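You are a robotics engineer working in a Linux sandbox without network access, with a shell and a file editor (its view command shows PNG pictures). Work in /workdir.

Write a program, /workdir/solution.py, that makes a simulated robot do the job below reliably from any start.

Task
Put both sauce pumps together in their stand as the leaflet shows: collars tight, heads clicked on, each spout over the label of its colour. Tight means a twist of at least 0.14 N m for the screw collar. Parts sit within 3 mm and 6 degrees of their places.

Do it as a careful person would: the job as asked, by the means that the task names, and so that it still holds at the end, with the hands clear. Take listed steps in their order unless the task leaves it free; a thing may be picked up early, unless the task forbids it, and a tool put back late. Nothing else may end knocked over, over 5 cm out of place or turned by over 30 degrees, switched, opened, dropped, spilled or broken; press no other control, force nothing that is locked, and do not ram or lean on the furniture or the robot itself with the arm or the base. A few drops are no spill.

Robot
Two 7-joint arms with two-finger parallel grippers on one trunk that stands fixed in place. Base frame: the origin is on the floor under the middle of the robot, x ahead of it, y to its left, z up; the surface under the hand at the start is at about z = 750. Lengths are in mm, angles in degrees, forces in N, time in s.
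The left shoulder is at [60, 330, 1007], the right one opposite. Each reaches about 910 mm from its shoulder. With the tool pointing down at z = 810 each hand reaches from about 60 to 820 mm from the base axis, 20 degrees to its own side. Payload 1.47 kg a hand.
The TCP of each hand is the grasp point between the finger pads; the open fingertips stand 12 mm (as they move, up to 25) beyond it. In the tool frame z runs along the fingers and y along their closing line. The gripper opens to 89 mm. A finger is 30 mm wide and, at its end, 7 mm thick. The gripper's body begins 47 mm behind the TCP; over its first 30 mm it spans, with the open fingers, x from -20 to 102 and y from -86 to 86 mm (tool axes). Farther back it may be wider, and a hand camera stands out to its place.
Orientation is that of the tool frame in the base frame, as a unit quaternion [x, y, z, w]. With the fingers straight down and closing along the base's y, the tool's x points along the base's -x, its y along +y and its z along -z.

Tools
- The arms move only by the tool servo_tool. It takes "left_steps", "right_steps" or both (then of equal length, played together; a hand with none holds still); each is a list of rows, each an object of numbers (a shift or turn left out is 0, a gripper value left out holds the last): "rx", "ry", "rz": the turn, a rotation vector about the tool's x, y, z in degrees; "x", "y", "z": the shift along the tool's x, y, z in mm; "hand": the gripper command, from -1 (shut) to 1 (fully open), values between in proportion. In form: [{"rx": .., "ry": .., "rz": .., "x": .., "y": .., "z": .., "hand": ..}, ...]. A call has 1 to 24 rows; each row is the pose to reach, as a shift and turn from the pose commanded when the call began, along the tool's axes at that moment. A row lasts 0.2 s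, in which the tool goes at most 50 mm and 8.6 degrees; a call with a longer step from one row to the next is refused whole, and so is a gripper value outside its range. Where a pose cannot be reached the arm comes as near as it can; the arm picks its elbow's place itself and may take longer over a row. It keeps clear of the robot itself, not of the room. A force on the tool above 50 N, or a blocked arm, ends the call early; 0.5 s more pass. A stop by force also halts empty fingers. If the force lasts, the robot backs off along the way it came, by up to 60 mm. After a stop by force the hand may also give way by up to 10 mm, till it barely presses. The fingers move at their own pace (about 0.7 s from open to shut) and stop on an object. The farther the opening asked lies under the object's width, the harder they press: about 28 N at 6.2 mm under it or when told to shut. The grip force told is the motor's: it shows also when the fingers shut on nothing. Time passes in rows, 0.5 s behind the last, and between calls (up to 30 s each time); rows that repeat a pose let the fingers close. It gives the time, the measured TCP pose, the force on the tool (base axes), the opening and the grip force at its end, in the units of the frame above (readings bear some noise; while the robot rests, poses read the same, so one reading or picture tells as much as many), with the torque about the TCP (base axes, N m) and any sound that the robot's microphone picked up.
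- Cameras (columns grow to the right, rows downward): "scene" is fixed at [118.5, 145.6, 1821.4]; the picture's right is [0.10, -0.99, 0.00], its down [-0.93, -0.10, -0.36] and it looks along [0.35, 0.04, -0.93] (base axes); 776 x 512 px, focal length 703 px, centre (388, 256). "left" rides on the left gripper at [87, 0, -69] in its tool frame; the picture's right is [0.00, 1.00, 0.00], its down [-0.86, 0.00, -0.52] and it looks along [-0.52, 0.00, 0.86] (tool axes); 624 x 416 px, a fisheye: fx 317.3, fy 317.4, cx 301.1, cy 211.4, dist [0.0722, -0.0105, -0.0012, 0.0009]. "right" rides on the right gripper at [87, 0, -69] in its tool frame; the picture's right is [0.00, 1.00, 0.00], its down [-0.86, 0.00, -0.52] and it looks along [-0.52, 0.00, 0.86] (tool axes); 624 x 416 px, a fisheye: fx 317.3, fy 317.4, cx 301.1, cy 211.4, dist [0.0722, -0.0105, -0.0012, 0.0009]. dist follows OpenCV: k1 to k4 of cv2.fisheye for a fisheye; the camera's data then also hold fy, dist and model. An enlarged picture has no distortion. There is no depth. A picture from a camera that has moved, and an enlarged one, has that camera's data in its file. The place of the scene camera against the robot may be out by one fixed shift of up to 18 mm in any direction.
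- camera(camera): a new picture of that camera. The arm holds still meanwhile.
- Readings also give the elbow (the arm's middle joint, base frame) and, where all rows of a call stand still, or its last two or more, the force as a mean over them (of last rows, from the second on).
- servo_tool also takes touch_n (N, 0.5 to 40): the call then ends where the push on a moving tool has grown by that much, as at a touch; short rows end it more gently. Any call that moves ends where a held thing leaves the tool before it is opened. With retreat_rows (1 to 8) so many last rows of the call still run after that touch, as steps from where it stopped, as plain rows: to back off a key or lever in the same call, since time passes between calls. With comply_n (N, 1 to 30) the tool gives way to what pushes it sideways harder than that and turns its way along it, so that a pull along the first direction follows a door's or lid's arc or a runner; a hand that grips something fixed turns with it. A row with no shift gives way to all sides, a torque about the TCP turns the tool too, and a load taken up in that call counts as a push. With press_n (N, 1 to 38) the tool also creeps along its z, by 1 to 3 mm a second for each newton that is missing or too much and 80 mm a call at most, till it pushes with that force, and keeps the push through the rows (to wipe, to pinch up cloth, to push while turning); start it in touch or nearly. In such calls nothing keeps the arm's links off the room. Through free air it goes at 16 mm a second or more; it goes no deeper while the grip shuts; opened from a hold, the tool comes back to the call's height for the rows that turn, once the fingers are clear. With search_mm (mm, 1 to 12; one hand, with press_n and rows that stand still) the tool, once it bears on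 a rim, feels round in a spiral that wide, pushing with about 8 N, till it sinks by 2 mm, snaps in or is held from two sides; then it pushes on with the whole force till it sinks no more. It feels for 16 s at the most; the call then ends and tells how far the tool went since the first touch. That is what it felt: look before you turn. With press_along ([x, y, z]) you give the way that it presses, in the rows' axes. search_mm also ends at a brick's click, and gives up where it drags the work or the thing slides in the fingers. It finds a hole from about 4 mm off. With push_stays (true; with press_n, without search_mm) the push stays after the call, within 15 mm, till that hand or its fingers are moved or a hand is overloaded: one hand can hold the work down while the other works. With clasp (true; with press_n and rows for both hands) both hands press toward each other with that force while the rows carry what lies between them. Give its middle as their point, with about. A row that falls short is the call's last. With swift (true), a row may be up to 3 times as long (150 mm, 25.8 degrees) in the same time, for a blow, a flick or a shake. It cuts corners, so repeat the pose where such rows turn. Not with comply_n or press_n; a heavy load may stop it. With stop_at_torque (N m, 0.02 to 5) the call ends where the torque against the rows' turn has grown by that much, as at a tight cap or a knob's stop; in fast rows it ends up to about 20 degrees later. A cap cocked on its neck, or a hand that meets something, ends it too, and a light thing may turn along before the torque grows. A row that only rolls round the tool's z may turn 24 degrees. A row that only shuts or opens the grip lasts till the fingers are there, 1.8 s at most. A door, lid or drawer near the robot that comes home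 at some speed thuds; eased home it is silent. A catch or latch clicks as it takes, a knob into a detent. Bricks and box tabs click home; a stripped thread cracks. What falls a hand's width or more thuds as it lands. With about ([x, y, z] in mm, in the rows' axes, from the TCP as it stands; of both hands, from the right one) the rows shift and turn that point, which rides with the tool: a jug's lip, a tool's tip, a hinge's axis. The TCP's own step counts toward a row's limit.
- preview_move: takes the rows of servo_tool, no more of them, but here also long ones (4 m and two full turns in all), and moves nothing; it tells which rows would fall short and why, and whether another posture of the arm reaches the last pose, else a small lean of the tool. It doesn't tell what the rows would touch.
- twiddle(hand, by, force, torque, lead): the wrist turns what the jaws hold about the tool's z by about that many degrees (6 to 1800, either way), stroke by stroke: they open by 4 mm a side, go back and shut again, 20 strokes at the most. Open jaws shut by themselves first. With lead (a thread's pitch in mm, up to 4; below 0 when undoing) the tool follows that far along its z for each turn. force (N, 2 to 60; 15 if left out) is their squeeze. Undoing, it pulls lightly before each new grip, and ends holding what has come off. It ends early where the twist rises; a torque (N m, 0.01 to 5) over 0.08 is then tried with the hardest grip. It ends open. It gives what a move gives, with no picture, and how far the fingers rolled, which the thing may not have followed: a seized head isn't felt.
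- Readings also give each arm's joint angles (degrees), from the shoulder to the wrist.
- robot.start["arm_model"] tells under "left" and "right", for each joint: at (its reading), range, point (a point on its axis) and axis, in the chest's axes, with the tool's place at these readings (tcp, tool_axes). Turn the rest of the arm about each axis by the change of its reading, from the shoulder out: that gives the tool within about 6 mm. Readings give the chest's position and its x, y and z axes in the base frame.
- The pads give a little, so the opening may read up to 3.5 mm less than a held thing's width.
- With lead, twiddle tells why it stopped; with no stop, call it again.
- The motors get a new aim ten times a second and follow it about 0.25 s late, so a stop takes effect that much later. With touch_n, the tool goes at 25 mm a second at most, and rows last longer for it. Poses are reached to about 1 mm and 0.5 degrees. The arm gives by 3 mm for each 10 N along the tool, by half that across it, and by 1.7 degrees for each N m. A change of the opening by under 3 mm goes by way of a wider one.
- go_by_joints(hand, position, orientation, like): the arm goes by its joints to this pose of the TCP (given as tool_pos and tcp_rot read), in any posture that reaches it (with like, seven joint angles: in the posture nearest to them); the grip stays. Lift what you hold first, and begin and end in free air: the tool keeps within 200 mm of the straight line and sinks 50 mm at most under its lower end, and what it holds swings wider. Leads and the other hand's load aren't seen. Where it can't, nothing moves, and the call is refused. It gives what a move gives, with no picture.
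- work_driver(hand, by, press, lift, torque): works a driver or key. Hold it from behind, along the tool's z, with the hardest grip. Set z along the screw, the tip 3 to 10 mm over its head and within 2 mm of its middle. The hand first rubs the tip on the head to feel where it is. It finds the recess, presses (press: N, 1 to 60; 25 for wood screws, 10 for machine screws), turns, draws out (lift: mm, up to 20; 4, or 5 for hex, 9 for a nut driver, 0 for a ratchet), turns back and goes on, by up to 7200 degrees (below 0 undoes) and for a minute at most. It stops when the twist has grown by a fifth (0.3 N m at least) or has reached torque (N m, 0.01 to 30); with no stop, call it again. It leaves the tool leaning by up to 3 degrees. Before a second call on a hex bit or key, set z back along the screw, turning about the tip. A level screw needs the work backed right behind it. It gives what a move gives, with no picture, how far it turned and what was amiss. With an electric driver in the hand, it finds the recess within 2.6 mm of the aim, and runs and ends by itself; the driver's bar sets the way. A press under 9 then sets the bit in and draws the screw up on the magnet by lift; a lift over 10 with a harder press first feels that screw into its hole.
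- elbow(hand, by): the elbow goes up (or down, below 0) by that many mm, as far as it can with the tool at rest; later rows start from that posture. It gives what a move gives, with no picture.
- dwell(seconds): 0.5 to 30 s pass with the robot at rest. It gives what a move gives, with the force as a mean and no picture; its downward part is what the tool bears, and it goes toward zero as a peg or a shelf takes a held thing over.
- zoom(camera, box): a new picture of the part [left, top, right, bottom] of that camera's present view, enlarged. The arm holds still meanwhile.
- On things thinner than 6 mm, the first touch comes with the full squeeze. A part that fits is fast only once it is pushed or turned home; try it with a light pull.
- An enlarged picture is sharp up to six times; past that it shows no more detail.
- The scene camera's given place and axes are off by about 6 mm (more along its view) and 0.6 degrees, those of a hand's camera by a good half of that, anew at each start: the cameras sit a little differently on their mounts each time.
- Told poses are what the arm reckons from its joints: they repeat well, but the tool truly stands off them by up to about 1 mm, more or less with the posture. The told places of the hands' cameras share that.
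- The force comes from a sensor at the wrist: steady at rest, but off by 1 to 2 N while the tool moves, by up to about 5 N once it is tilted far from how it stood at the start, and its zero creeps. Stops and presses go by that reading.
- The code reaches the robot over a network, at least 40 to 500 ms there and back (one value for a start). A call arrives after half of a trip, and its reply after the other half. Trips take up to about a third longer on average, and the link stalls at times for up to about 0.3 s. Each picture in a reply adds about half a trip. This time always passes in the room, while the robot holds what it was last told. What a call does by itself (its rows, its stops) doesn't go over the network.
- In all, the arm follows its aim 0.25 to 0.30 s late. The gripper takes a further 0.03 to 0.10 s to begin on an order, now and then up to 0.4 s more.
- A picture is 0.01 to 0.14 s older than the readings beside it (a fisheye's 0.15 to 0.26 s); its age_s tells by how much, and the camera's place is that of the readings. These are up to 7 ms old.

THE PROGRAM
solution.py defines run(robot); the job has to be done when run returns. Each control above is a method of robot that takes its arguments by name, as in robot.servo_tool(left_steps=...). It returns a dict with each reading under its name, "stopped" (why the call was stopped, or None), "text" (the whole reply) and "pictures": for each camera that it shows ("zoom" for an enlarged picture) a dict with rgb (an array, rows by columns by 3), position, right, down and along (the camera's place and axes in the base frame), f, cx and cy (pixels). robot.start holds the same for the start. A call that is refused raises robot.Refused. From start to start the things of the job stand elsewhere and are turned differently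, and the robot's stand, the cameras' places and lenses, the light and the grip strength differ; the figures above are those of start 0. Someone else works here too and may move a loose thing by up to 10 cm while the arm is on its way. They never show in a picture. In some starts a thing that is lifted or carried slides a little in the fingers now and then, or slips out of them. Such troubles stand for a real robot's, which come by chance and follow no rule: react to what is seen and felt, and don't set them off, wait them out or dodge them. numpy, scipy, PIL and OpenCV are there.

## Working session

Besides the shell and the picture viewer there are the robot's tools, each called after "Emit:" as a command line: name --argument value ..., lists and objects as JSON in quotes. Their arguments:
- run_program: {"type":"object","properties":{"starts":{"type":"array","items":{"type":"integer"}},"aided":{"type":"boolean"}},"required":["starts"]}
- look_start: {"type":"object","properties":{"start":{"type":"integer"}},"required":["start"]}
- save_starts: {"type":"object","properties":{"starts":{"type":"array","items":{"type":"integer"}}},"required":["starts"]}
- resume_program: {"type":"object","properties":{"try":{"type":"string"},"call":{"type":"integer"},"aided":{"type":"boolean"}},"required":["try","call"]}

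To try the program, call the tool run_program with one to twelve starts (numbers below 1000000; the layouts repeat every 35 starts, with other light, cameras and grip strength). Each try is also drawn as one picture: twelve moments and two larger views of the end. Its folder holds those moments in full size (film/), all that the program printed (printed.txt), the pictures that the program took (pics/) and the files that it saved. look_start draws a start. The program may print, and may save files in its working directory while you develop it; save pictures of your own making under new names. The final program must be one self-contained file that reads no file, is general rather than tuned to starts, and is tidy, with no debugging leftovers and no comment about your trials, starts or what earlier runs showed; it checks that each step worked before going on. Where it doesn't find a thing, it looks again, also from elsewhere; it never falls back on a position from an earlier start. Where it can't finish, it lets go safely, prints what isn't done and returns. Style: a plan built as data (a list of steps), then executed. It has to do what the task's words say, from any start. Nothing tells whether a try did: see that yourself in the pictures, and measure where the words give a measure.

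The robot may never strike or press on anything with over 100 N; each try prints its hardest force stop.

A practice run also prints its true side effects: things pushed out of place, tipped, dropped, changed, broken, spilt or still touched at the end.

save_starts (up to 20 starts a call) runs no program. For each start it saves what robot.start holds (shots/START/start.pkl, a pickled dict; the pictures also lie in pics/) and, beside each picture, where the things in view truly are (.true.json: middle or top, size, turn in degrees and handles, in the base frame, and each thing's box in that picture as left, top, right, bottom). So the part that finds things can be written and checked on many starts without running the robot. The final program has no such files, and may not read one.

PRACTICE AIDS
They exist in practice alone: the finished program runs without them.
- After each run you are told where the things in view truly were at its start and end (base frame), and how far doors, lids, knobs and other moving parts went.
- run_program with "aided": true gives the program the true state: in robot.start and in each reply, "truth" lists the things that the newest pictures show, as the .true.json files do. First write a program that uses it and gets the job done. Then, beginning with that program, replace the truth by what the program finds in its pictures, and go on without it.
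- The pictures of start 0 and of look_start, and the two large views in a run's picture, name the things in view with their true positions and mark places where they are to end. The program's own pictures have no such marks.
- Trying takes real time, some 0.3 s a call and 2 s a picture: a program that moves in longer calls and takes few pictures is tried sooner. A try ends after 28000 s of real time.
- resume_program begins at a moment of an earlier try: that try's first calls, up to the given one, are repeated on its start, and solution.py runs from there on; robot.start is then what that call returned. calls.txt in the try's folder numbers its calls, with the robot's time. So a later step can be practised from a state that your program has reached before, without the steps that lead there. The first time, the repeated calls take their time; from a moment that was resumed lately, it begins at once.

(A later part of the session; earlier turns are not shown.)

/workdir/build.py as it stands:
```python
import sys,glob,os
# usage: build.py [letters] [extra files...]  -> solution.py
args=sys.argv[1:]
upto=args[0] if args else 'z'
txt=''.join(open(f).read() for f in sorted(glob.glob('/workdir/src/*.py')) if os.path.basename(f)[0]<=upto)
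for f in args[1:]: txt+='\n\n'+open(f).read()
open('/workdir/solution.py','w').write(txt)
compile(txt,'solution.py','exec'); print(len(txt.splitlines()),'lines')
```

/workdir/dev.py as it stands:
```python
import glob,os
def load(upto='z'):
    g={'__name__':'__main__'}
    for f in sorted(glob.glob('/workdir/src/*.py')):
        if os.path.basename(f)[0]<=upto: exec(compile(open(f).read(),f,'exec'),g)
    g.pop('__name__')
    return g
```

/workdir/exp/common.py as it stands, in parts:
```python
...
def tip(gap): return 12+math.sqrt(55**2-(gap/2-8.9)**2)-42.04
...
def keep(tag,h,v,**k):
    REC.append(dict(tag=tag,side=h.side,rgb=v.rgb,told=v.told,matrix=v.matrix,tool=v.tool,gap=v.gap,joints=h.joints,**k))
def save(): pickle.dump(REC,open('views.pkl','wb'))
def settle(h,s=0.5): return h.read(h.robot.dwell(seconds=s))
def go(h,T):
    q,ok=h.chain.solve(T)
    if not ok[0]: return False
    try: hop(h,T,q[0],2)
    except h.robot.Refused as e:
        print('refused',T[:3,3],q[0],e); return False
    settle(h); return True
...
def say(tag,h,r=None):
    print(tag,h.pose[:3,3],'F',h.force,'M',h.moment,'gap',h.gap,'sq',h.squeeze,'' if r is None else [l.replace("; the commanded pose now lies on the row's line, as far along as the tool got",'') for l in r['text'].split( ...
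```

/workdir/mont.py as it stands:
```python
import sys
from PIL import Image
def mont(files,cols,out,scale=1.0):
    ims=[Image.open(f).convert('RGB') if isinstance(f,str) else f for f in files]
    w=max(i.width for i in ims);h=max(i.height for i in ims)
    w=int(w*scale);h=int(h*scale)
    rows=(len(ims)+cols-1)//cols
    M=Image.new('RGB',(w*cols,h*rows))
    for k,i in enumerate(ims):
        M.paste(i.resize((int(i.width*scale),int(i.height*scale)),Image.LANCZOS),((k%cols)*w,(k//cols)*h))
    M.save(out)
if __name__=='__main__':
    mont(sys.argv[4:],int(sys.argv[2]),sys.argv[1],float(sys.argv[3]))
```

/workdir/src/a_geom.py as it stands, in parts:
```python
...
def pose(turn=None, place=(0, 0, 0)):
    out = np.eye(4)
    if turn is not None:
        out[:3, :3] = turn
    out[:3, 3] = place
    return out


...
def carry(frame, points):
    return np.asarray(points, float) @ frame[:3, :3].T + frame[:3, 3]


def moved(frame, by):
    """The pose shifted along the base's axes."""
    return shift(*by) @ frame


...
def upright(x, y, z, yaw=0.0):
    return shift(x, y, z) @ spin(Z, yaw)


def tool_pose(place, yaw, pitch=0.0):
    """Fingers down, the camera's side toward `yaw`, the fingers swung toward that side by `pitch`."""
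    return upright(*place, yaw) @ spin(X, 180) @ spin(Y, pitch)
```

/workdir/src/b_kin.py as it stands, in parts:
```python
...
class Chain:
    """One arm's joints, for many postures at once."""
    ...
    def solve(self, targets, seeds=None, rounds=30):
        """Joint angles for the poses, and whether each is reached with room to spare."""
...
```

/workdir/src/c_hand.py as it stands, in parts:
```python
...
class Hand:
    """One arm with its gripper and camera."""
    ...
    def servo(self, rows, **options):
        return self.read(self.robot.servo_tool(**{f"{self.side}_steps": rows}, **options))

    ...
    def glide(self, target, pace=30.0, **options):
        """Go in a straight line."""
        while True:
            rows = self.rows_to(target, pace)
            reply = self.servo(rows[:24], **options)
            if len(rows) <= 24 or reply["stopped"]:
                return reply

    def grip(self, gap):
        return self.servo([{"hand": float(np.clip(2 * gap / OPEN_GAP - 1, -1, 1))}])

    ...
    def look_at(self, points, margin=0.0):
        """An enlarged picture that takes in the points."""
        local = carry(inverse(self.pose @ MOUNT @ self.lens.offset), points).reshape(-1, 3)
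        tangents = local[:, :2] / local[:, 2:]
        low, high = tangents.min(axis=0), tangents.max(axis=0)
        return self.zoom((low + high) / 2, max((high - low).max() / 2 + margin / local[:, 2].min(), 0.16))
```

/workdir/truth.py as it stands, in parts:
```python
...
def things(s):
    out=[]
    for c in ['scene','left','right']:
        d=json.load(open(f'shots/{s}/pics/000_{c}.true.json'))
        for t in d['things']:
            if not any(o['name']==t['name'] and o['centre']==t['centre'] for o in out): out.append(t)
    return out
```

Emit:
resume_program --try "012_start2" --call 238 --aided true

```text
start 2: the program ran to its end; ended at 511 s after 13 calls; force stops 0; side effects: none; picture: runs/013_start2/film.png
truly, at the start (base frame, mm): pump stand middle [656.0, 205.0, 774.0], turned -97.0 degrees; sauce jar middle [729.0, 576.0, 800.0], turned -52.0 degrees; jar lid middle [598.0, 541.0, 767.0], turned 105.0 degrees; pump barrel middle [590.0, -63.0, 811.0], turned -28.0 degrees; valve ball middle [476.0, -155.0, 757.0], turned 75.0 degrees; pump spring middle [514.0, 74.0, 781.0], turned -9.0 degrees; pump plunger middle [538.0, 173.0, 784.0], turned -105.0 degrees; sauce jar middle [703.0, 465.0, 802.0], turned -86.0 degrees; jar lid middle [593.0, 436.0, 767.0], turned -77.0 degrees; pump barrel middle [783.0, -350.0, 766.0], turned 5.0 degrees; valve ball middle [764.0, -81.0, 757.0], turned -24.0 degrees; pump spring middle [646.0, 56.0, 781.0], turned -100.0 degrees; pump plunger middle [655.0, -284.0, 758.0], turned 176.0 degrees; screw collar middle [784.0, 190.0, 758.0], turned 81.0 degrees; red pump head middle [571.0, -318.0, 762.0], turned 55.0 degrees; screw collar middle [472.0, -83.0, 762.0], turned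 120.0 degrees
truly, at the end (base frame, mm): pump stand middle [656.0, 205.0, 774.0], turned -97.0 degrees; sauce jar middle [729.0, 576.0, 800.0], turned -52.0 degrees; jar lid middle [598.0, 541.0, 767.0], turned 105.0 degrees; pump barrel middle [661.0, 251.0, 819.0], turned -101.0 degrees; pump plunger middle [661.0, 252.0, 871.0], turned 155.0 degrees; sauce jar middle [661.0, 251.0, 802.0], turned -98.0 degrees; jar lid middle [661.0, 251.0, 849.0], turned -99.0 degrees; pump barrel middle [783.0, -350.0, 766.0], turned 5.0 degrees; valve ball middle [764.0, -81.0, 757.0], turned -24.0 degrees; pump spring middle [646.0, 56.0, 781.0], turned -100.0 degrees; pump plunger middle [655.0, -284.0, 758.0], turned 176.0 degrees; screw collar middle [784.0, 190.0, 758.0], turned 81.0 degrees; red pump head middle [530.0, 127.0, 762.0], turned 0.0 degrees; screw collar middle [661.0, 251.0, 868.0], turned -86.0 degrees; green pump head middle [726.0, -312.0, 762.0], turned 94.0 degrees; jar drying board middle [628.0, 444.0, 754.0], turned -88.0 degrees
 55.3 sq 0.0 ['fingers rolled: 41.0', 'strokes: 2', 'stopped: the twist at the wrist rose to the torque asked for']
-25.4 495.2
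clock: 495.2
left_tool_pos: [660.3, 251.8, 890.6]
left_tcp_rot: [0.94, -0.341, 0.005, 0.003]
left_contact_force: [0.1, -0.3, -0.1]
left_mean force: [-0.04, -0.21, -0.23]
left_moment: [0.02, 0.01, 0.01]
left_finger_gap: 55.3
left_grip_force: 0.0
left_joint angles: [-9.3, 31.2, 21.0, 89.4, -11.7, 61.1, -25.4]
left_elbow: [254.1, 342.8, 1231.9]
right_tool_pos: [249.1, -600.3, 1136.7]
right_tcp_rot: [0.953, 0.301, 0.001, -0.001]
right_contact_force: [-0.2, -0.2, 0.1]
right_mean force: [-0.27, -0.21, 0.01]
right_moment: [0.02, -0.02, 0.01]
right_finger_gap: 47.7
right_grip_force: 0.1
right_joint angles: [-52.7, -26.7, -1.7, 114.3, -0.6, 92.5, -89.3]
right_elbow: [7.0, -263.8, 1292.0]
chest position: [-0.0, -0.0, 1007.0]
chest axes: [[1.0, 0.0, 0.0], [0.0, 1.0, 0.0], [0.0, 0.0, 1.0]]
fingers rolled: 41.0
strokes: 2
stopped: the twist at the wrist rose to the torque asked for
[('pump barrel', [661.0, 251.0, 819.0], -99.0), ('pump barrel', [783.0, -350.0, 766.0], 5.0), ('screw collar', [784.0, 190.0, 758.0], 81.0), ('screw collar', [661.0, 251.0, 868.0], -83.0)]
g [660.3 251.8 890.7] F [-0.1  0.  -0.2] M [-0.03 -0.01  0.01] gap 36.9 sq 23.8 []
t [660.2 251.7 890.7] F [ 0.1 -0.4 -0.4] M [0.   0.02 0.03] gap 36.9 sq 23.9 []
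t [660.3 251.9 890.6] F [ 0.2 -0.8 -0.2] M [0.04 0.04 0.59] gap 37.2 sq 23.9 []
t [660.2 252.  890.6] F [-0.2 -0.1 -0.2] M [-0.01  0.02  0.52] gap 37.6 sq 24.7 []
t [660.2 252.1 890.6] F [ 0.1 -0.2 -0.5] M [0.03 0.05 0.47] gap 37.6 sq 23.9 []
t [660.3 252.2 890.6] F [ 0.  -0.5 -0.6] M [ 0.04 -0.01  0.44] gap 38.0 sq 24.4 []
t [660.3 252.5 890.5] F [-0.1 -0.1 -0.3] M [0.02 0.03 0.38] gap 38.0 sq 23.7 []
t [660.4 252.5 890.5] F [ 0.2 -0.1 -0.5] M [0.03 0.02 0.33] gap 38.0 sq 24.0 []
t [660.4 252.6 890.5] F [ 0.  -0.2 -0.1] M [ 0.05 -0.02  0.27] gap 37.6 sq 23.7 []
[{'name': 'pump barrel', 'centre': [661.0, 251.0, 819.0], 'size': [36.0, 36.0, 106.0], 'yaw': -101.0, 'tilt': 0, 'foot_top_z': [766.0, 872.0]}, {'name': 'pump barrel', 'centre': [783.0, -350.0, 766.0], 'size': [36.0, 36.0, 106.0], 'yaw': 5.0, 'tilt': 87, 'foot_top_z': [745.0, 787.0]}, {'name': 'screw collar', 'centre': [784.0, 190.0, 758.0], 'size': [38.0, 38.0, 16.0], 'yaw': 81.0, 'tilt': 0, 'foot_top_z': [750.0, 766.0]}, {'name': 'screw collar', 'centre': [661.0, 251.0, 868.0], 'size': [38.0, 38.0, 16.0], 'yaw': -86.0, 'tilt': 0, 'foot_top_z': [860.0, 876.0]}]
```

```bash
cd /workdir
cat > exp/head1.py <<'EOF'
def run(robot):
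  try:
    robot.start['pictures']=robot.camera(camera='left')['pictures']
    L=Hand(robot,'left')
    S=upright(656.2,205,750,-97.2); P=np.array([661,251.3])
    def exact(h,T):
        h.glide(T); settle(h); h.glide(T); settle(h)
    def pick(h,p,yaw,w,ground,up):
        z=ground+up+tip(w)
        go(h,tool_pose((*p,1000),yaw)); h.grip(w+20)
        T=tool_pose((*p,z),yaw)
        exact(h,moved(T,(0,0,20))); r=h.glide(T,touch_n=6)
        r=h.grip(w-12); say('grip',h)
        r=h.glide(tool_pose((*p,1000),yaw)); say('lift',h,r); settle(h)
    L.glide(moved(L.pose,(0,0,110)))
    pick(L,(530,150),90,33,750,10)
    off=10+tip(33)
    go(L,tool_pose((*P,1000),-7.2)); exact(L,tool_pose((*P,915+off),-7.2)); keep('hover head',L,L.look_at([[*P,910]],60))
    r=L.glide(tool_pose((*P,885+off),-7.2),touch_n=3); say('touch',L,r); print('foot',L.pose[2,3]-off)
    for k in range(22):
        r=L.servo([{'z':1.5}]*3); say('push',L,r); print('   foot',round(L.pose[2,3]-off,1),r.get('left_mean force'))
        if 'click' in r['text'] or L.force[2]>35: break
    keep('pushed head',L,L.look_at([[*P,890]],60))
    for k in range(16):
        r=L.servo([{'z':-2.0}]*3); say('pull',L,r); print('   foot',round(L.pose[2,3]-off,1),r.get('left_mean force'))
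        if L.force[2]<-3: break
  finally: save()
EOF
python3 build.py c exp/common.py exp/head1.py; tail -2 runs/013_start2/calls.txt
```

```text
344 lines
250 510.5 s servo_tool
251 510.9 s camera
```

Emit:
resume_program --try "013_start2" --call 251 --aided true

```text
start 2: the program ran to its end; ended at 604 s after 60 calls; force stops 0; side effects: sp head red is still touched; picture: runs/014_start2/film.png
truly, at the start (base frame, mm): pump stand middle [656.0, 205.0, 774.0], turned -97.0 degrees; sauce jar middle [729.0, 576.0, 800.0], turned -52.0 degrees; jar lid middle [598.0, 541.0, 767.0], turned 105.0 degrees; pump barrel middle [590.0, -63.0, 811.0], turned -28.0 degrees; valve ball middle [476.0, -155.0, 757.0], turned 75.0 degrees; pump spring middle [514.0, 74.0, 781.0], turned -9.0 degrees; pump plunger middle [538.0, 173.0, 784.0], turned -105.0 degrees; sauce jar middle [703.0, 465.0, 802.0], turned -86.0 degrees; jar lid middle [593.0, 436.0, 767.0], turned -77.0 degrees; pump barrel middle [783.0, -350.0, 766.0], turned 5.0 degrees; valve ball middle [764.0, -81.0, 757.0], turned -24.0 degrees; pump spring middle [646.0, 56.0, 781.0], turned -100.0 degrees; pump plunger middle [655.0, -284.0, 758.0], turned 176.0 degrees; screw collar middle [784.0, 190.0, 758.0], turned 81.0 degrees; red pump head middle [571.0, -318.0, 762.0], turned 55.0 degrees; screw collar middle [472.0, -83.0, 762.0], turned 120.0 degrees
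truly, at the end (base frame, mm): pump stand middle [656.0, 205.0, 774.0], turned -97.0 degrees; sauce jar middle [729.0, 576.0, 800.0], turned -52.0 degrees; jar lid middle [598.0, 541.0, 767.0], turned 105.0 degrees; pump barrel middle [660.0, 252.0, 819.0], turned -99.0 degrees; pump plunger middle [660.0, 252.0, 879.0], turned 156.0 degrees; sauce jar middle [661.0, 251.0, 802.0], turned -97.0 degrees; jar lid middle [660.0, 251.0, 849.0], turned -98.0 degrees; pump barrel middle [783.0, -350.0, 766.0], turned 5.0 degrees; valve ball middle [764.0, -81.0, 757.0], turned -24.0 degrees; pump spring middle [646.0, 56.0, 781.0], turned -100.0 degrees; pump plunger middle [655.0, -284.0, 758.0], turned 176.0 degrees; screw collar middle [784.0, 190.0, 758.0], turned 81.0 degrees; red pump head middle [638.0, 254.0, 917.0], turned -97.0 degrees; screw collar middle [660.0, 252.0, 868.0], turned -83.0 degrees; green pump head middle [726.0, -312.0, 762.0], turned 94.0 degrees; jar drying board middle [628.0, 444.0, 754.0], turned -88.0 degrees
push [664.2 250.3 926.7] F [-3.5 -0.2 22. ] M [0.03 0.14 0.03] gap 32.9 sq 24.2 []
   foot 892.3 [-3.68, -0.3, 22.03]
push [664.5 250.3 926.6] F [-4.2 -0.4 23.3] M [0.05 0.11 0.02] gap 32.9 sq 24.5 []
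   foot 892.2 [-4.07, -0.4, 23.36]
push [664.9 250.4 926.6] F [-3.1  0.  25.5] M [0.04 0.16 0.02] gap 32.9 sq 24.2 []
   foot 892.2 [-3.3, -0.11, 25.49]
push [665.3 250.3 926.2] F [-3.3 -0.2 26.3] M [0.07 0.13 0.02] gap 32.9 sq 23.9 []
   foot 891.8 [-3.41, -0.13, 26.37]
push [665.9 250.2 925.4] F [-3.1  0.2 27. ] M [0.01 0.12 0.03] gap 32.9 sq 23.2 []
   foot 891.0 [-3.23, 0.07, 26.95]
pull [665.8 250.1 925.4] F [-1.5  0.2 25.2] M [0.03 0.08 0.03] gap 32.9 sq 23.7 []
   foot 891.0 [-1.6, 0.25, 25.12]
pull [665.6 250.1 925.5] F [-0.2 -0.1 22.2] M [0.06 0.03 0.02] gap 32.9 sq 23.7 []
   foot 891.1 [-0.22, -0.01, 22.36]
pull [665.8 250.2 925.5] F [-0.7 -0.2 20.3] M [0.01 0.02 0.02] gap 32.9 sq 23.6 []
   foot 891.1 [-0.53, -0.17, 20.29]
pull [665.6 250.3 925.6] F [ 0.2 -0.2 17.8] M [0.   0.02 0.02] gap 32.9 sq 23.4 []
   foot 891.2 [0.29, -0.21, 17.7]
pull [664.8 250.5 925.7] F [ 0.9 -0.5 15.1] M [ 0.02 -0.02  0.02] gap 32.9 sq 23.8 []
   foot 891.3 [1.05, -0.54, 15.18]
pull [664.1 250.7 925.9] F [ 1.7 -0.7 12.7] M [0.03 0.   0.02] gap 32.9 sq 23.7 []
   foot 891.5 [1.87, -0.62, 12.62]
pull [663.9 250.4 926. ] F [ 1.4 -0.5 10.4] M [ 0.05 -0.03  0.02] gap 32.9 sq 23.9 []
   foot 891.6 [1.55, -0.44, 10.45]
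pull [663.2 250.6 926.2] F [ 2.3 -0.8  7.9] M [-0.03 -0.04  0.03] gap 32.9 sq 23.7 []
   foot 891.8 [2.33, -0.82, 7.97]
pull [663.1 250.5 926.2] F [ 1.8 -0.7  6.5] M [-0.01 -0.03  0.02] gap 32.9 sq 24.4 []
   foot 891.8 [1.92, -0.55, 6.77]
pull [662.6 250.6 926.4] F [ 2.  -0.8  4.7] M [ 0.01 -0.05  0.02] gap 32.9 sq 24.2 []
   foot 892.0 [2.07, -0.64, 4.62]
pull [661.8 250.7 926.3] F [ 1.8 -0.6  2.8] M [-0.01 -0.06  0.02] gap 32.9 sq 24.5 []
   foot 891.9 [1.93, -0.51, 2.83]
pull [661.4 250.9 926.4] F [ 1.3 -0.6  0.2] M [ 0.02 -0.04  0.02] gap 32.9 sq 24.2 []
   foot 892.0 [1.15, -0.53, 0.5]
pull [661.4 251.2 928.8] F [ 0.8 -0.5 -0.6] M [0.03 0.04 0.01] gap 32.9 sq 23.5 []
   foot 894.4 [0.76, -0.37, -0.57]
pull [661.4 250.9 930.9] F [ 0.8 -0.3 -0.7] M [-0.01  0.04  0.02] gap 32.9 sq 23.8 []
   foot 896.5 [0.85, -0.32, -0.74]
pull [661.5 251.2 932.9] F [ 0.2 -0.4 -0.7] M [ 0.03 -0.01  0.02] gap 32.9 sq 24.0 []
   foot 898.5 [0.46, -0.47, -0.77]
pull [661.3 251.  934.6] F [ 0.3 -0.6 -0.8] M [0.05 0.02 0.01] gap 32.9 sq 24.0 []
   foot 900.2 [0.37, -0.52, -0.87]
```

```bash
cd /workdir && head -48 runs/014_start2/printed.txt | cut -c1-220; cat showrec.py; python3 showrec.py 014_start2 2 1
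```

```text
grip [529.  150.1 784.3] F [ 0.2 -0.2 -0.1] M [0.01 0.03 0.03] gap 32.9 sq 24.0 
lift [529.4 149.4 999.9] F [ 0.2 -0.4 -1.1] M [0.05 0.03 0.02] gap 32.9 sq 23.2 []
touch [661.3 251.2 935.8] F [-0.2 -0.4 -0.5] M [0.05 0.   0.02] gap 32.9 sq 23.8 ['stopped in row 1 (left hand): the force on the tool changed by as much as was asked']
foot 901.3676216785057
push [661.1 251.1 934.6] F [ 0.3  0.  -0.5] M [-0.02  0.05  0.02] gap 32.9 sq 23.9 []
   foot 900.2 [0.24, -0.1, -0.56]
push [661.5 251.1 933.8] F [ 0.2 -0.3  2.2] M [0.   0.07 0.03] gap 32.9 sq 23.9 []
   foot 899.4 [0.15, -0.25, 1.93]
push [661.3 250.8 933.8] F [0.4 0.  3.6] M [0.   0.06 0.03] gap 32.9 sq 24.0 []
   foot 899.4 [0.32, -0.04, 3.66]
push [661.8 250.8 933.5] F [-0.5  0.1  5.1] M [-0.01  0.03  0.02] gap 32.9 sq 23.8 []
   foot 899.1 [-0.32, -0.29, 4.92]
push [661.7 250.9 933.4] F [-0.5 -0.3  5.8] M [-0.01  0.    0.02] gap 32.9 sq 23.5 []
   foot 899.0 [-0.39, -0.44, 5.83]
push [662.3 250.9 932.8] F [-0.7 -0.4  7.6] M [0.01 0.1  0.02] gap 32.9 sq 23.2 []
   foot 898.4 [-0.76, -0.24, 7.29]
push [662.5 251.  932.5] F [-1.  -0.7  8.7] M [0.04 0.12 0.03] gap 32.9 sq 23.9 []
   foot 898.1 [-0.89, -0.68, 8.7]
push [662.4 250.8 931.7] F [-0.4 -0.3  9.7] M [0.01 0.09 0.02] gap 32.9 sq 23.9 []
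   foot 897.3 [-0.83, -0.42, 9.67]
push [662.  250.8 928.7] F [ 0.3 -0.1  7.6] M [-0.02  0.05  0.02] gap 32.9 sq 24.1 ['heard: snap']
   foot 894.3 [0.04, -0.31, 7.83]
push [662.7 250.6 927.8] F [-0.7  0.2  9. ] M [0.   0.09 0.02] gap 32.9 sq 24.1 []
   foot 893.4 [-0.77, 0.08, 8.98]
push [662.5 250.7 927.8] F [ 0.2 -0.3  9.7] M [0.02 0.07 0.02] gap 32.9 sq 24.0 []
   foot 893.4 [0.09, -0.31, 9.75]
push [662.7 250.7 927.6] F [-0.8 -0.1 12.5] M [0.   0.07 0.02] gap 32.9 sq 23.7 []
   foot 893.2 [-0.9, -0.23, 12.33]
push [662.9 250.7 927.5] F [-1.2 -0.3 13.5] M [0.05 0.1  0.02] gap 32.9 sq 24.0 []
   foot 893.1 [-1.21, -0.28, 13.58]
push [663.2 250.6 927.3] F [-2.4 -0.1 16.4] M [0.04 0.15 0.02] gap 32.9 sq 24.1 []
   foot 892.9 [-2.38, -0.13, 16.14]
push [663.5 250.6 927.2] F [-3.  -0.1 17.7] M [0.07 0.19 0.02] gap 32.9 sq 23.9 []
   foot 892.8 [-3.11, -0.09, 17.64]
push [663.9 250.5 927. ] F [-3.6  0.  18.7] M [0.07 0.17 0.01] gap 32.9 sq 23.8 []
   foot 892.6 [-3.68, -0.12, 18.74]
push [664.  250.2 926.8] F [-3.2  0.1 20.9] M [0.1  0.17 0.02] gap 32.9 sq 24.3 []
   foot 892.4 [-3.48, 0.19, 20.96]
push [664.2 250.3 926.7] F [-3.5 -0.2 22. ] M [0.03 0.14 0.03] gap 32.9 sq 24.2 []
   foot 892.3 [-3.68, -0.3, 22.03]
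push [664.5 250.3 926.6] F [-4.2 -0.4 23.3] M [0.05 0.11 0.02] gap 32.9 sq 24.5 []
   foot 892.2 [-4.07, -0.4, 23.36]
push [664.9 250.4 926.6] F [-3.1  0.  25.5] M [0.04 0.16 0.02] gap 32.9 sq 24.2 []
   foot 892.2 [-3.3, -0.11, 25.49]
push [665.3 250.3 926.2] F [-3.3 -0.2 26.3] M [0.07 0.13 0.02] gap 32.9 sq 23.9 []
   foot 891.8 [-3.41, -0.13, 26.37]
push [665.9 250.2 925.4] F [-3.1  0.2 27. ] M [0.01 0.12 0.03] gap 32.9 sq 23.2 []
   foot 891.0 [-3.23, 0.07, 26.95]
import pickle,sys
from PIL import Image,ImageDraw
from mont import mont
R=pickle.load(open(f'runs/{sys.argv[1]}/views.pkl','rb'))
ims=[]
for k,r in enumerate(R):
    if len(sys.argv)>4 and not any(w in r['tag'] for w in sys.argv[4:]): continue
    im=Image.fromarray(r['rgb']); ImageDraw.Draw(im).text((5,5),f"{k} {r['tag']}",fill=(255,255,0),font_size=28); ims.append(im)
mont(ims,int(sys.argv[2]),'v/a.png',float(sys.argv[3]))
```

View /workdir/v/a.png

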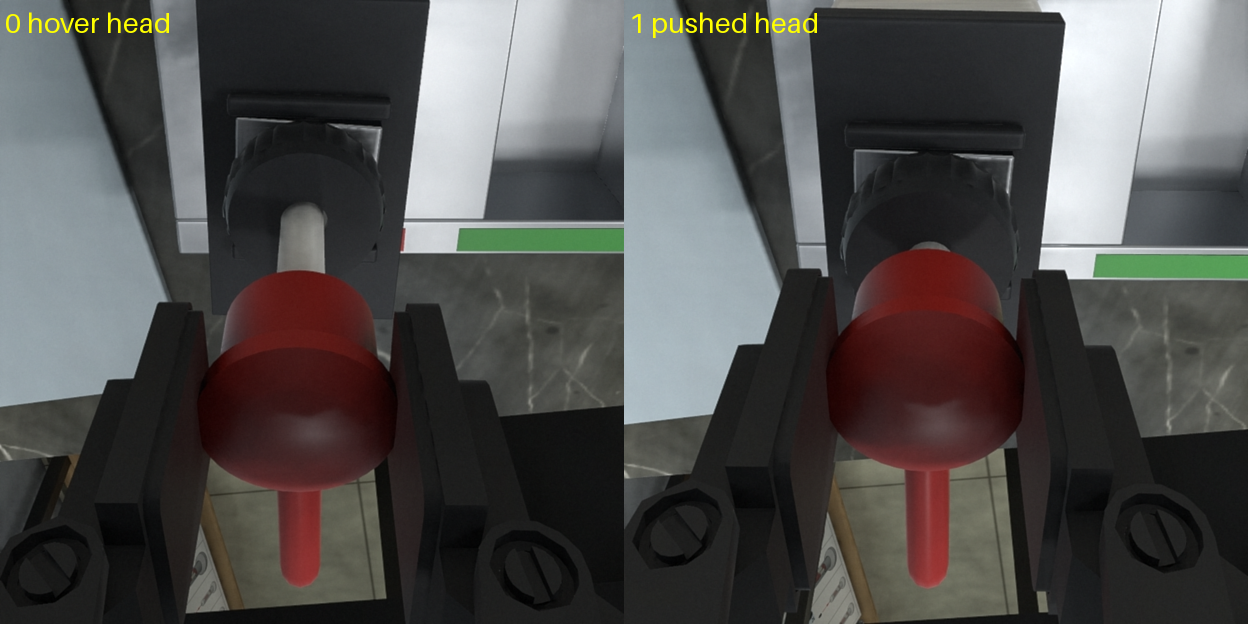

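```bash
cd /workdir
cat t_cal.py exp/collect.py mont.py truth.py; python3 showrec.py 007_start14 6 0.42
```

```text
import dev,pickle,time,sys
globals().update(dev.load())
np.set_printoptions(precision=2,suppress=True,linewidth=200)
def loadviews(run,name='views.pkl'):
    R=pickle.load(open(f'runs/{run}/{name}','rb'))
    st=pickle.load(open('shots/0/start.pkl','rb'))
    lens={s:Lens(st['pictures'][s]) for s in ('left','right')}
    out=[]
    for r in R:
        v=View.__new__(View); v.__dict__.update(r); v.lens=lens[r['side']]; out.append(v)
    return out,lens
def plane_map(view,corner,z,step=1.0):
    inv=inverse(view.frame); P=view.matrix@inv[:3]
    return P@np.array([[step,0,corner[0]],[0,step,corner[1]],[0,0,z],[0,0,1]])
def free_mask(view):
    poly=np.array([[-.08,.07],[.08,.07],[.16,.15],[.16,.3],[.3,.36],[.75,.62],[3,.62],[3,9],[-3,9],[-3,.62],[-.75,.62],[-.3,.36],[-.16,.3],[-.16,.15]])
    px=poly*view.matrix[0,0]+view.matrix[:2,2]
    m=np.full(view.rgb.shape[:2],255,np.uint8); cv2.fillPoly(m,[px.astype(np.int32)],0); return m
def warp(img,H,size):
    return cv2.warpPerspective(img,H,size,flags=cv2.INTER_LINEAR|cv2.WARP_INVERSE_MAP)
def calibrate(views,lens,verbose=True):
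    for search in (16,4):
        eyes=np.array([v.eye for v in views]); corner=eyes.min(0)[:2]-350; size=tuple(int(a) for a in eyes.max(0)[:2]+350-corner)
        maps=[]
        gx,gy=np.meshgrid(corner[0]+np.arange(size[0]),corner[1]+np.arange(size[1]))
        for v in views:
            H=plane_map(v,corner,TABLE); g=warp(cv2.cvtColor(v.rgb,cv2.COLOR_RGB2GRAY).astype('f4'),H,size)
            ok=(warp(free_mask(v),H,size)==255)&(np.hypot(gx-v.eye[0],gy-v.eye[1])<1.1*(v.eye[2]-TABLE))
            s=cv2.GaussianBlur(g,(0,0),4)
            hp=(cv2.GaussianBlur(g,(0,0),1.2)-s)/(s+10)
            ok&=cv2.dilate((np.abs(s-np.median(s[ok&(s<130)]))>35).astype('u1'),np.ones((9,9)))==0
            maps.append((hp,cv2.erode(ok.astype('u1'),np.ones((41,41)))>0,H))
        pairs=[]
        h=20
        for i,j in itertools.combinations(range(len(views)),2):
            both=maps[i][1]&maps[j][1]
            for y,x in np.argwhere(both[40:-40:24,40:-40:24])*24+40:
                res=cv2.matchTemplate(maps[j][0][y-h-search:y+h+search+1,x-h-search:x+h+search+1],maps[i][0][y-h:y+h+1,x-h:x+h+1],cv2.TM_CCOEFF_NORMED)
                _,best,_,(a,b)=cv2.minMaxLoc(res)
                if best<0.6 or min(a,b)<1 or max(a,b)>=2*search: continue
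                r=res[b-1:b+2,a-1:a+2]
                Hs=np.array([[r[1,0]+r[1,2]-2*r[1,1],(r[0,0]+r[2,2]-r[0,2]-r[2,0])/4],[0,r[0,1]+r[2,1]-2*r[1,1]]]);Hs[1,0]=Hs[0,1]
                if np.linalg.eigvalsh(Hs).max()>-0.02: continue
                d=-np.linalg.solve(Hs,[(r[1,2]-r[1,0])/2,(r[2,1]-r[0,1])/2])+[a-search,b-search]
                ra=np.linalg.solve(views[i].matrix,maps[i][2]@[x,y,1]); rb=np.linalg.solve(views[j].matrix,maps[j][2]@[x+d[0],y+d[1],1])
                pairs.append((i,j,*ra/ra[2],*rb/rb[2]))
        pairs=np.array(pairs); I,J=pairs[:,:2].T.astype(int)
        told=np.array([v.told for v in views])
        def resid(p):
            F=told@nudge(p[:6])
            def hit(k,r):
                d=np.einsum('nij,nj->ni',F[k,:3,:3],r); e=F[k,:3,3]
                return e[:,:2]+d[:,:2]*((TABLE-e[:,2])/d[:,2])[:,None]
            return (hit(I,pairs[:,2:5])-hit(J,pairs[:,5:8])).ravel()
        fit=optimize.least_squares(lambda p:np.r_[resid(p),p[:6]*[.1,.1,.1,1,1,1]],np.zeros(6),loss='soft_l1',f_scale=0.5)
        def res2(p):
            F=told@nudge(p[:6])
            def hit(k,r):
                d=np.einsum('nij,nj->ni',F[k,:3,:3],r*[1/(1+p[6]/100),1/(1+p[6]/100),1]); e=F[k,:3,3]
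                return e[:,:2]+d[:,:2]*((TABLE-e[:,2])/d[:,2])[:,None]
            return (hit(I,pairs[:,2:5])-hit(J,pairs[:,5:8])).ravel()
        if search==4 and verbose:
            f2=optimize.least_squares(lambda p:np.r_[res2(p),p*[.1,.1,.1,1,1,1,.1]],np.zeros(7),loss='soft_l1',f_scale=0.5)
            print('  with f',f2.x,np.median(np.abs(res2(f2.x))).round(3),np.sqrt(np.diag(np.linalg.inv(f2.jac.T@f2.jac)))*0.15)
        lens.offset=nudge(fit.x); r=resid(fit.x).reshape(-1,2)
        if verbose: print(len(pairs),fit.x,'before',np.median(np.abs(resid(np.zeros(6)))).round(2),'after',np.median(np.abs(r)).round(2),np.percentile(np.abs(r),90).round(2), 'in tool',MOUNT[:3,:3]@fit.x[:3])
    return I,J,r
if __name__=='__main__':
  for run in ['007_start2','007_start14','007_start20']:
    V,lens=loadviews(run)
    for s in lens:
        t0=time.time(); vs=[v for v in V if v.side==s]
        I,J,r=calibrate(vs,lens[s]); print(run,s,time.time()-t0)
        if run.endswith('14'):
            print(' '.join('%d-%d:%d%s'%(i,j,((I==i)&(J==j)).sum(),np.median(r[(I==i)&(J==j)],0)) for i,j in sorted(set(zip(I,J))) if ((I==i)&(J==j)).sum()>5))
import pickle,time
def run(robot):
    t0=time.time()
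    hands={s:Hand(robot,s) for s in ('left','right')}
    rec=[]
    def keep(tag,h,v):
        rec.append(dict(tag=tag,side=h.side,rgb=v.rgb,told=v.told,matrix=v.matrix,tool=v.tool,gap=v.gap,joints=h.joints))
    def go(h,T):
        q,ok=h.chain.solve(T)
        if not ok[0]: return False
        h.jump(T,q[0]); return True
    def park(h):
        sg=1 if h.side=='left' else -1
        go(h,tool_pose(h.chain.shoulder+330*heading(sg*55)+[0,0,130],sg*55-sg*90))
    for h in hands.values():
        T=h.pose.copy(); T[2,3]=1120
        rows=h.rows_to(T); rows[0]['hand']=-1
        h.servo(rows)
    for h in hands.values(): park(h)
    tr=robot.start['truth']
    P=np.array([t['centre'][:2] for t in tr]); c=P.mean(0)
    u=np.linalg.svd(P-c)[2][0]; u*=np.sign(u[1]); ang=math.degrees(math.atan2(u[1],u[0]))-90
    if abs(ang)<20: ang=0
    U,V=heading(ang+90),heading(ang)
    st=[t for t in tr if t['name']=='pump stand'][0]
    c=np.array([*c,0]); a=(P@U[:2]); mid=(a.min()+a.max())/2; c=c+U*(mid-c@U)
    for side in ('left','right'):
        h=hands[side]; sg=1 if side=='left' else -1
        for az in (-15*sg,20):
            go(h,tool_pose(h.chain.shoulder+430*heading(az)+[0,0,150],az+150*sg))
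            keep('over',h,h.zoom((0,-0.1),1.2))
        for row,(v,yaw) in enumerate([(-90,180),(80,0)]):
            cols=[525,375,225,75]
            for k in (cols if row==0 else cols[::-1]):
                p=c+U*k*sg+V*v+[0,0,1010]
                for _ in range(40):
                    if go(h,tool_pose(p,ang+yaw-(30*sg if row==0 else 0))): break
                    p=p+unit((h.chain.shoulder-p)*[1,1,0])*15
                keep('survey',h,h.zoom((0,-0.2),0.8))
        park(h)
    pickle.dump(rec,open('views.pkl','wb'))
    print('real',time.time()-t0)
import sys
from PIL import Image
def mont(files,cols,out,scale=1.0):
    ims=[Image.open(f).convert('RGB') if isinstance(f,str) else f for f in files]
    w=max(i.width for i in ims);h=max(i.height for i in ims)
    w=int(w*scale);h=int(h*scale)
    rows=(len(ims)+cols-1)//cols
    M=Image.new('RGB',(w*cols,h*rows))
    for k,i in enumerate(ims):
        M.paste(i.resize((int(i.width*scale),int(i.height*scale)),Image.LANCZOS),((k%cols)*w,(k//cols)*h))
    M.save(out)
if __name__=='__main__':
    mont(sys.argv[4:],int(sys.argv[2]),sys.argv[1],float(sys.argv[3]))
import json,pickle
def things(s):
    out=[]
    for c in ['scene','left','right']:
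        d=json.load(open(f'shots/{s}/pics/000_{c}.true.json'))
        for t in d['things']:
            if not any(o['name']==t['name'] and o['centre']==t['centre'] for o in out): out.append(t)
    return out
```

View /workdir/v/a.png

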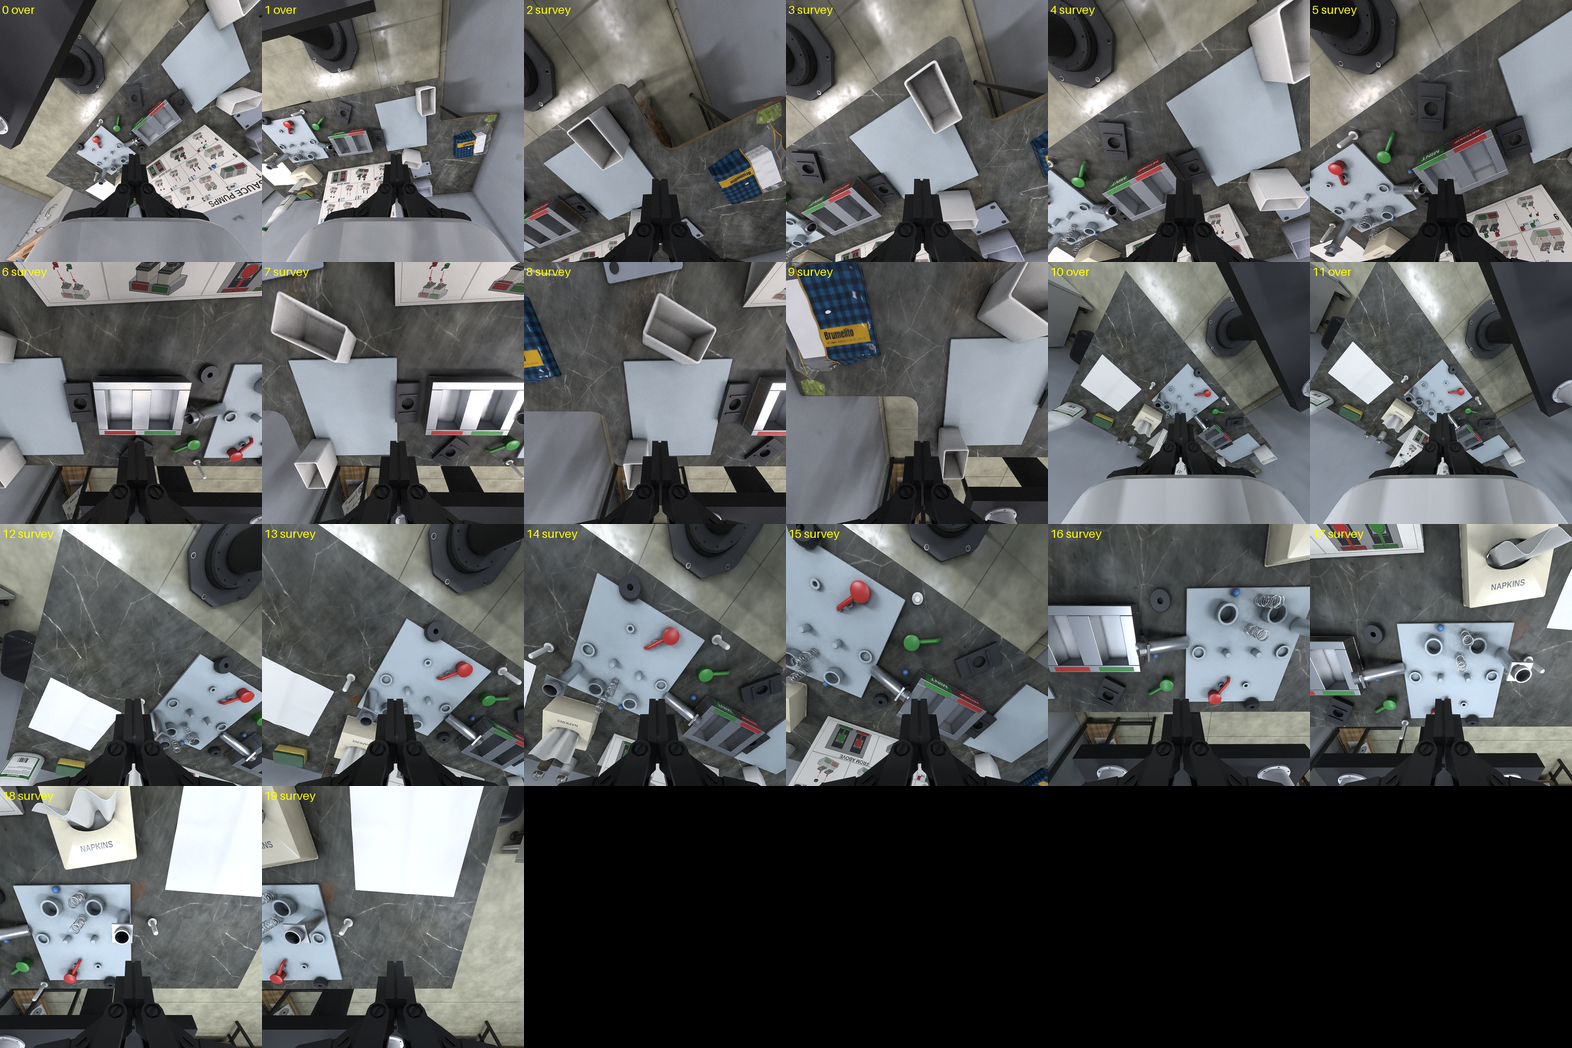

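```bash
cd /workdir && cat > t_dist.py <<'EOF'
import dev,pickle
globals().update(dev.load())
from truth import things
im=np.full((900,1500,3),255,np.uint8)
def px(x,y): return int(950-y),int(900-x)
col={'pump stand':(0,0,0),'sauce jar':(200,200,0),'jar lid':(120,60,0),'pump barrel':(128,128,128),'valve ball':(255,0,0),'pump spring':(255,0,255),'pump plunger':(0,200,200),'screw collar':(0,120,255),'red pump head':(0,0,255),'green pump head':(0,180,0)}
st=pickle.load(open('shots/0/start.pkl','rb'))
chest=pose(np.array(st["chest axes"],float).T,st["chest position"])
ch={s:Chain(st['arm_model'][s],chest) for s in ('left','right')}
for s in range(35):
    T=things(s)
    far=[]
    for t in T:
        if t['name'] in col:
            cv2.circle(im,px(*t['centre'][:2]),5,col[t['name']],-1)
            d=[np.hypot(*(np.array(t['centre'][:2])-c.shoulder[:2])) for c in ch.values()]
            if min(d)>690: far.append((t['name'][-6:],int(min(d)),t['tilt']))
    S=[t for t in T if t['name']=='pump stand'][0]
    F=upright(*S['centre'][:2],750,S['yaw'])
    out=[]
    for x in (-46,46):
        p=carry(F,[x,0,0])
        o=''
        for side,c in ch.items():
            tg=[tool_pose((*p[:2],z),y) for z in (895,950) for y in range(0,360,30)]
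            q,ok=c.solve(tg); o+=f" {side[0]}{int(np.hypot(*(p[:2]-c.shoulder[:2])))}:{ok[:12].sum()}/{ok[12:].sum()}"
        out.append(o)
    print(s,S['centre'][:2],S['yaw'],S['tilt'],out,far)
for c in ch.values():
    for r in (300,500,712): cv2.circle(im,px(*c.shoulder[:2]),r,(180,180,180),1)
cv2.imwrite('v/a.png',cv2.resize(im,None,fx=.7,fy=.7,interpolation=cv2.INTER_AREA))
EOF
python3 t_dist.py
```

```text
0 [498.0, 236.0] 28.0 0 [' l413:12/12 r673:12/12', ' l483:12/12 r757:0/0'] [('lunger', 740, 0)]
1 [542.0, 77.0] 34.0 0 [' l524:12/12 r585:12/12', ' l567:12/12 r676:12/12'] []
2 [656.0, 205.0] -97.0 0 [' l606:12/12 r836:0/0', ' l614:12/12 r766:0/0'] [('ce jar', 712, 8), ('barrel', 723, 87), ('e ball', 746, 0), ('collar', 737, 0)]
3 [515.0, 130.0] -97.0 0 [' l485:12/12 r683:12/12', ' l512:12/12 r611:12/12'] []
4 [540.0, 188.0] 84.0 0 [' l510:12/12 r669:12/12', ' l494:12/12 r743:0/0'] []
5 [501.0, 106.0] -105.0 0 [' l487:12/12 r660:12/12', ' l506:12/12 r580:12/12'] [('lunger', 701, 0), ('ce jar', 700, 0), ('e ball', 721, 0)]
6 [602.0, 201.0] -92.0 0 [' l549:12/12 r792:0/0', ' l567:12/12 r726:0/0'] [('collar', 701, 0)]
7 [530.0, 137.0] 153.0 0 [' l553:12/12 r678:12/12', ' l462:12/11 r649:12/12'] []
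8 [616.0, 150.0] -95.0 0 [' l575:12/12 r768:0/0', ' l596:12/12 r702:12/0'] [('collar', 721, 0), ('collar', 726, 0)]
9 [552.0, 82.0] -92.0 0 [' l533:12/12 r673:12/12', ' l571:12/12 r611:12/12'] [('collar', 694, 0)]
10 [748.0, 189.0] 74.0 0 [' l700:12/0 r825:0/0', ' l707:11/0 r898:0/0'] [(' stand', 702, 0), ('ce jar', 785, 7), ('barrel', 774, 0), ('e ball', 752, 0), ('ce jar', 705, 5), ('spring', 701, 0), ('p head', 694, 0)]
11 [561.0, 222.0] 94.0 0 [' l527:12/12 r714:0/0', ' l501:12/12 r777:0/0'] []
12 [645.0, 147.0] -108.0 0 [' l615:12/12 r793:0/0', ' l614:12/12 r716:0/0'] [('spring', 725, 0), ('ce jar', 707, 0)]
13 [520.0, 99.0] -94.0 0 [' l498:12/12 r663:12/12', ' l534:12/12 r596:12/12'] []
14 [615.0, 235.0] -90.0 0 [' l557:12/12 r825:0/0', ' l572:12/12 r759:0/0'] [('ce jar', 718, 11), ('e ball', 696, 0)]
15 [548.0, 75.0] -84.0 0 [' l526:12/12 r660:12/12', ' l577:12/12 r609:12/12'] []
16 [491.0, 138.0] -166.0 0 [' l508:12/12 r675:12/12', ' l436:12/12 r598:12/12'] []
17 [596.0, 126.0] -91.0 0 [' l559:12/12 r734:0/0', ' l590:12/12 r674:12/12'] [('barrel', 768, 0), ('spring', 719, 0)]
18 [484.0, 233.0] 73.0 0 [' l433:12/12 r661:12/12', ' l440:12/12 r748:0/0'] []
19 [606.0, 132.0] -90.0 0 [' l566:12/12 r745:0/0', ' l597:12/12 r686:12/12'] [('e ball', 703, 0), ('lunger', 719, 0)]
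20 [371.0, 465.0] 54.0 0 [' l300:12/12 r809:0/0', ' l379:12/12 r898:0/0'] [('barrel', 707, 0)]
21 [462.0, 268.0] -7.0 0 [' l360:12/12 r700:12/0', ' l452:12/12 r742:0/0'] []
22 [589.0, 74.0] 77.0 0 [' l599:12/12 r630:12/12', ' l579:12/12 r701:12/0'] []
23 [665.0, 235.0] -90.0 0 [' l606:12/12 r859:0/0', ' l621:12/12 r797:0/0'] [('spring', 752, 0), ('lunger', 720, 0), ('barrel', 712, 0)]
24 [644.0, 309.0] -87.0 0 [' l582:12/12 r898:0/0', ' l590:12/12 r833:0/0'] [('barrel', 774, 0), ('spring', 719, 0), ('ce jar', 765, 6)]
25 [501.0, 109.0] -100.0 0 [' l482:12/12 r660:12/12', ' l508:12/12 r585:12/12'] []
26 [571.0, 127.0] 78.0 0 [' l559:12/12 r648:12/12', ' l543:12/12 r723:0/0'] []
27 [541.0, 182.0] -91.0 0 [' l492:12/12 r737:0/0', ' l517:12/12 r669:12/12'] []
28 [624.0, 290.0] -20.0 0 [' l521:12/12 r821:0/0', ' l609:12/12 r856:0/0'] [('ce jar', 698, 6), ('e ball', 754, 0), ('spring', 730, 0), ('ce jar', 820, 0), ('collar', 768, 20)]
29 [617.0, 81.0] -98.0 0 [' l598:12/12 r725:0/0', ' l624:12/12 r660:12/12'] []
30 [643.0, 293.0] -175.0 0 [' l629:12/12 r887:0/0', ' l538:12/12 r819:0/0'] [('lunger', 738, 0)]
31 [716.0, 141.0] -98.0 0 [' l677:12/12 r839:0/0', ' l690:12/12 r776:0/0'] [('ce jar', 727, 5), ('spring', 758, 90)]
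32 [556.0, 188.0] -178.0 0 [' l559:12/12 r750:0/0', ' l472:12/12 r684:12/12'] [('e ball', 701, 0)]
33 [599.0, 197.0] 96.0 0 [' l572:12/12 r726:0/0', ' l541:12/12 r783:0/0'] []
34 [619.0, 244.0] -4.0 0 [' l519:12/12 r772:0/0', ' l611:12/12 r831:0/0'] []
```

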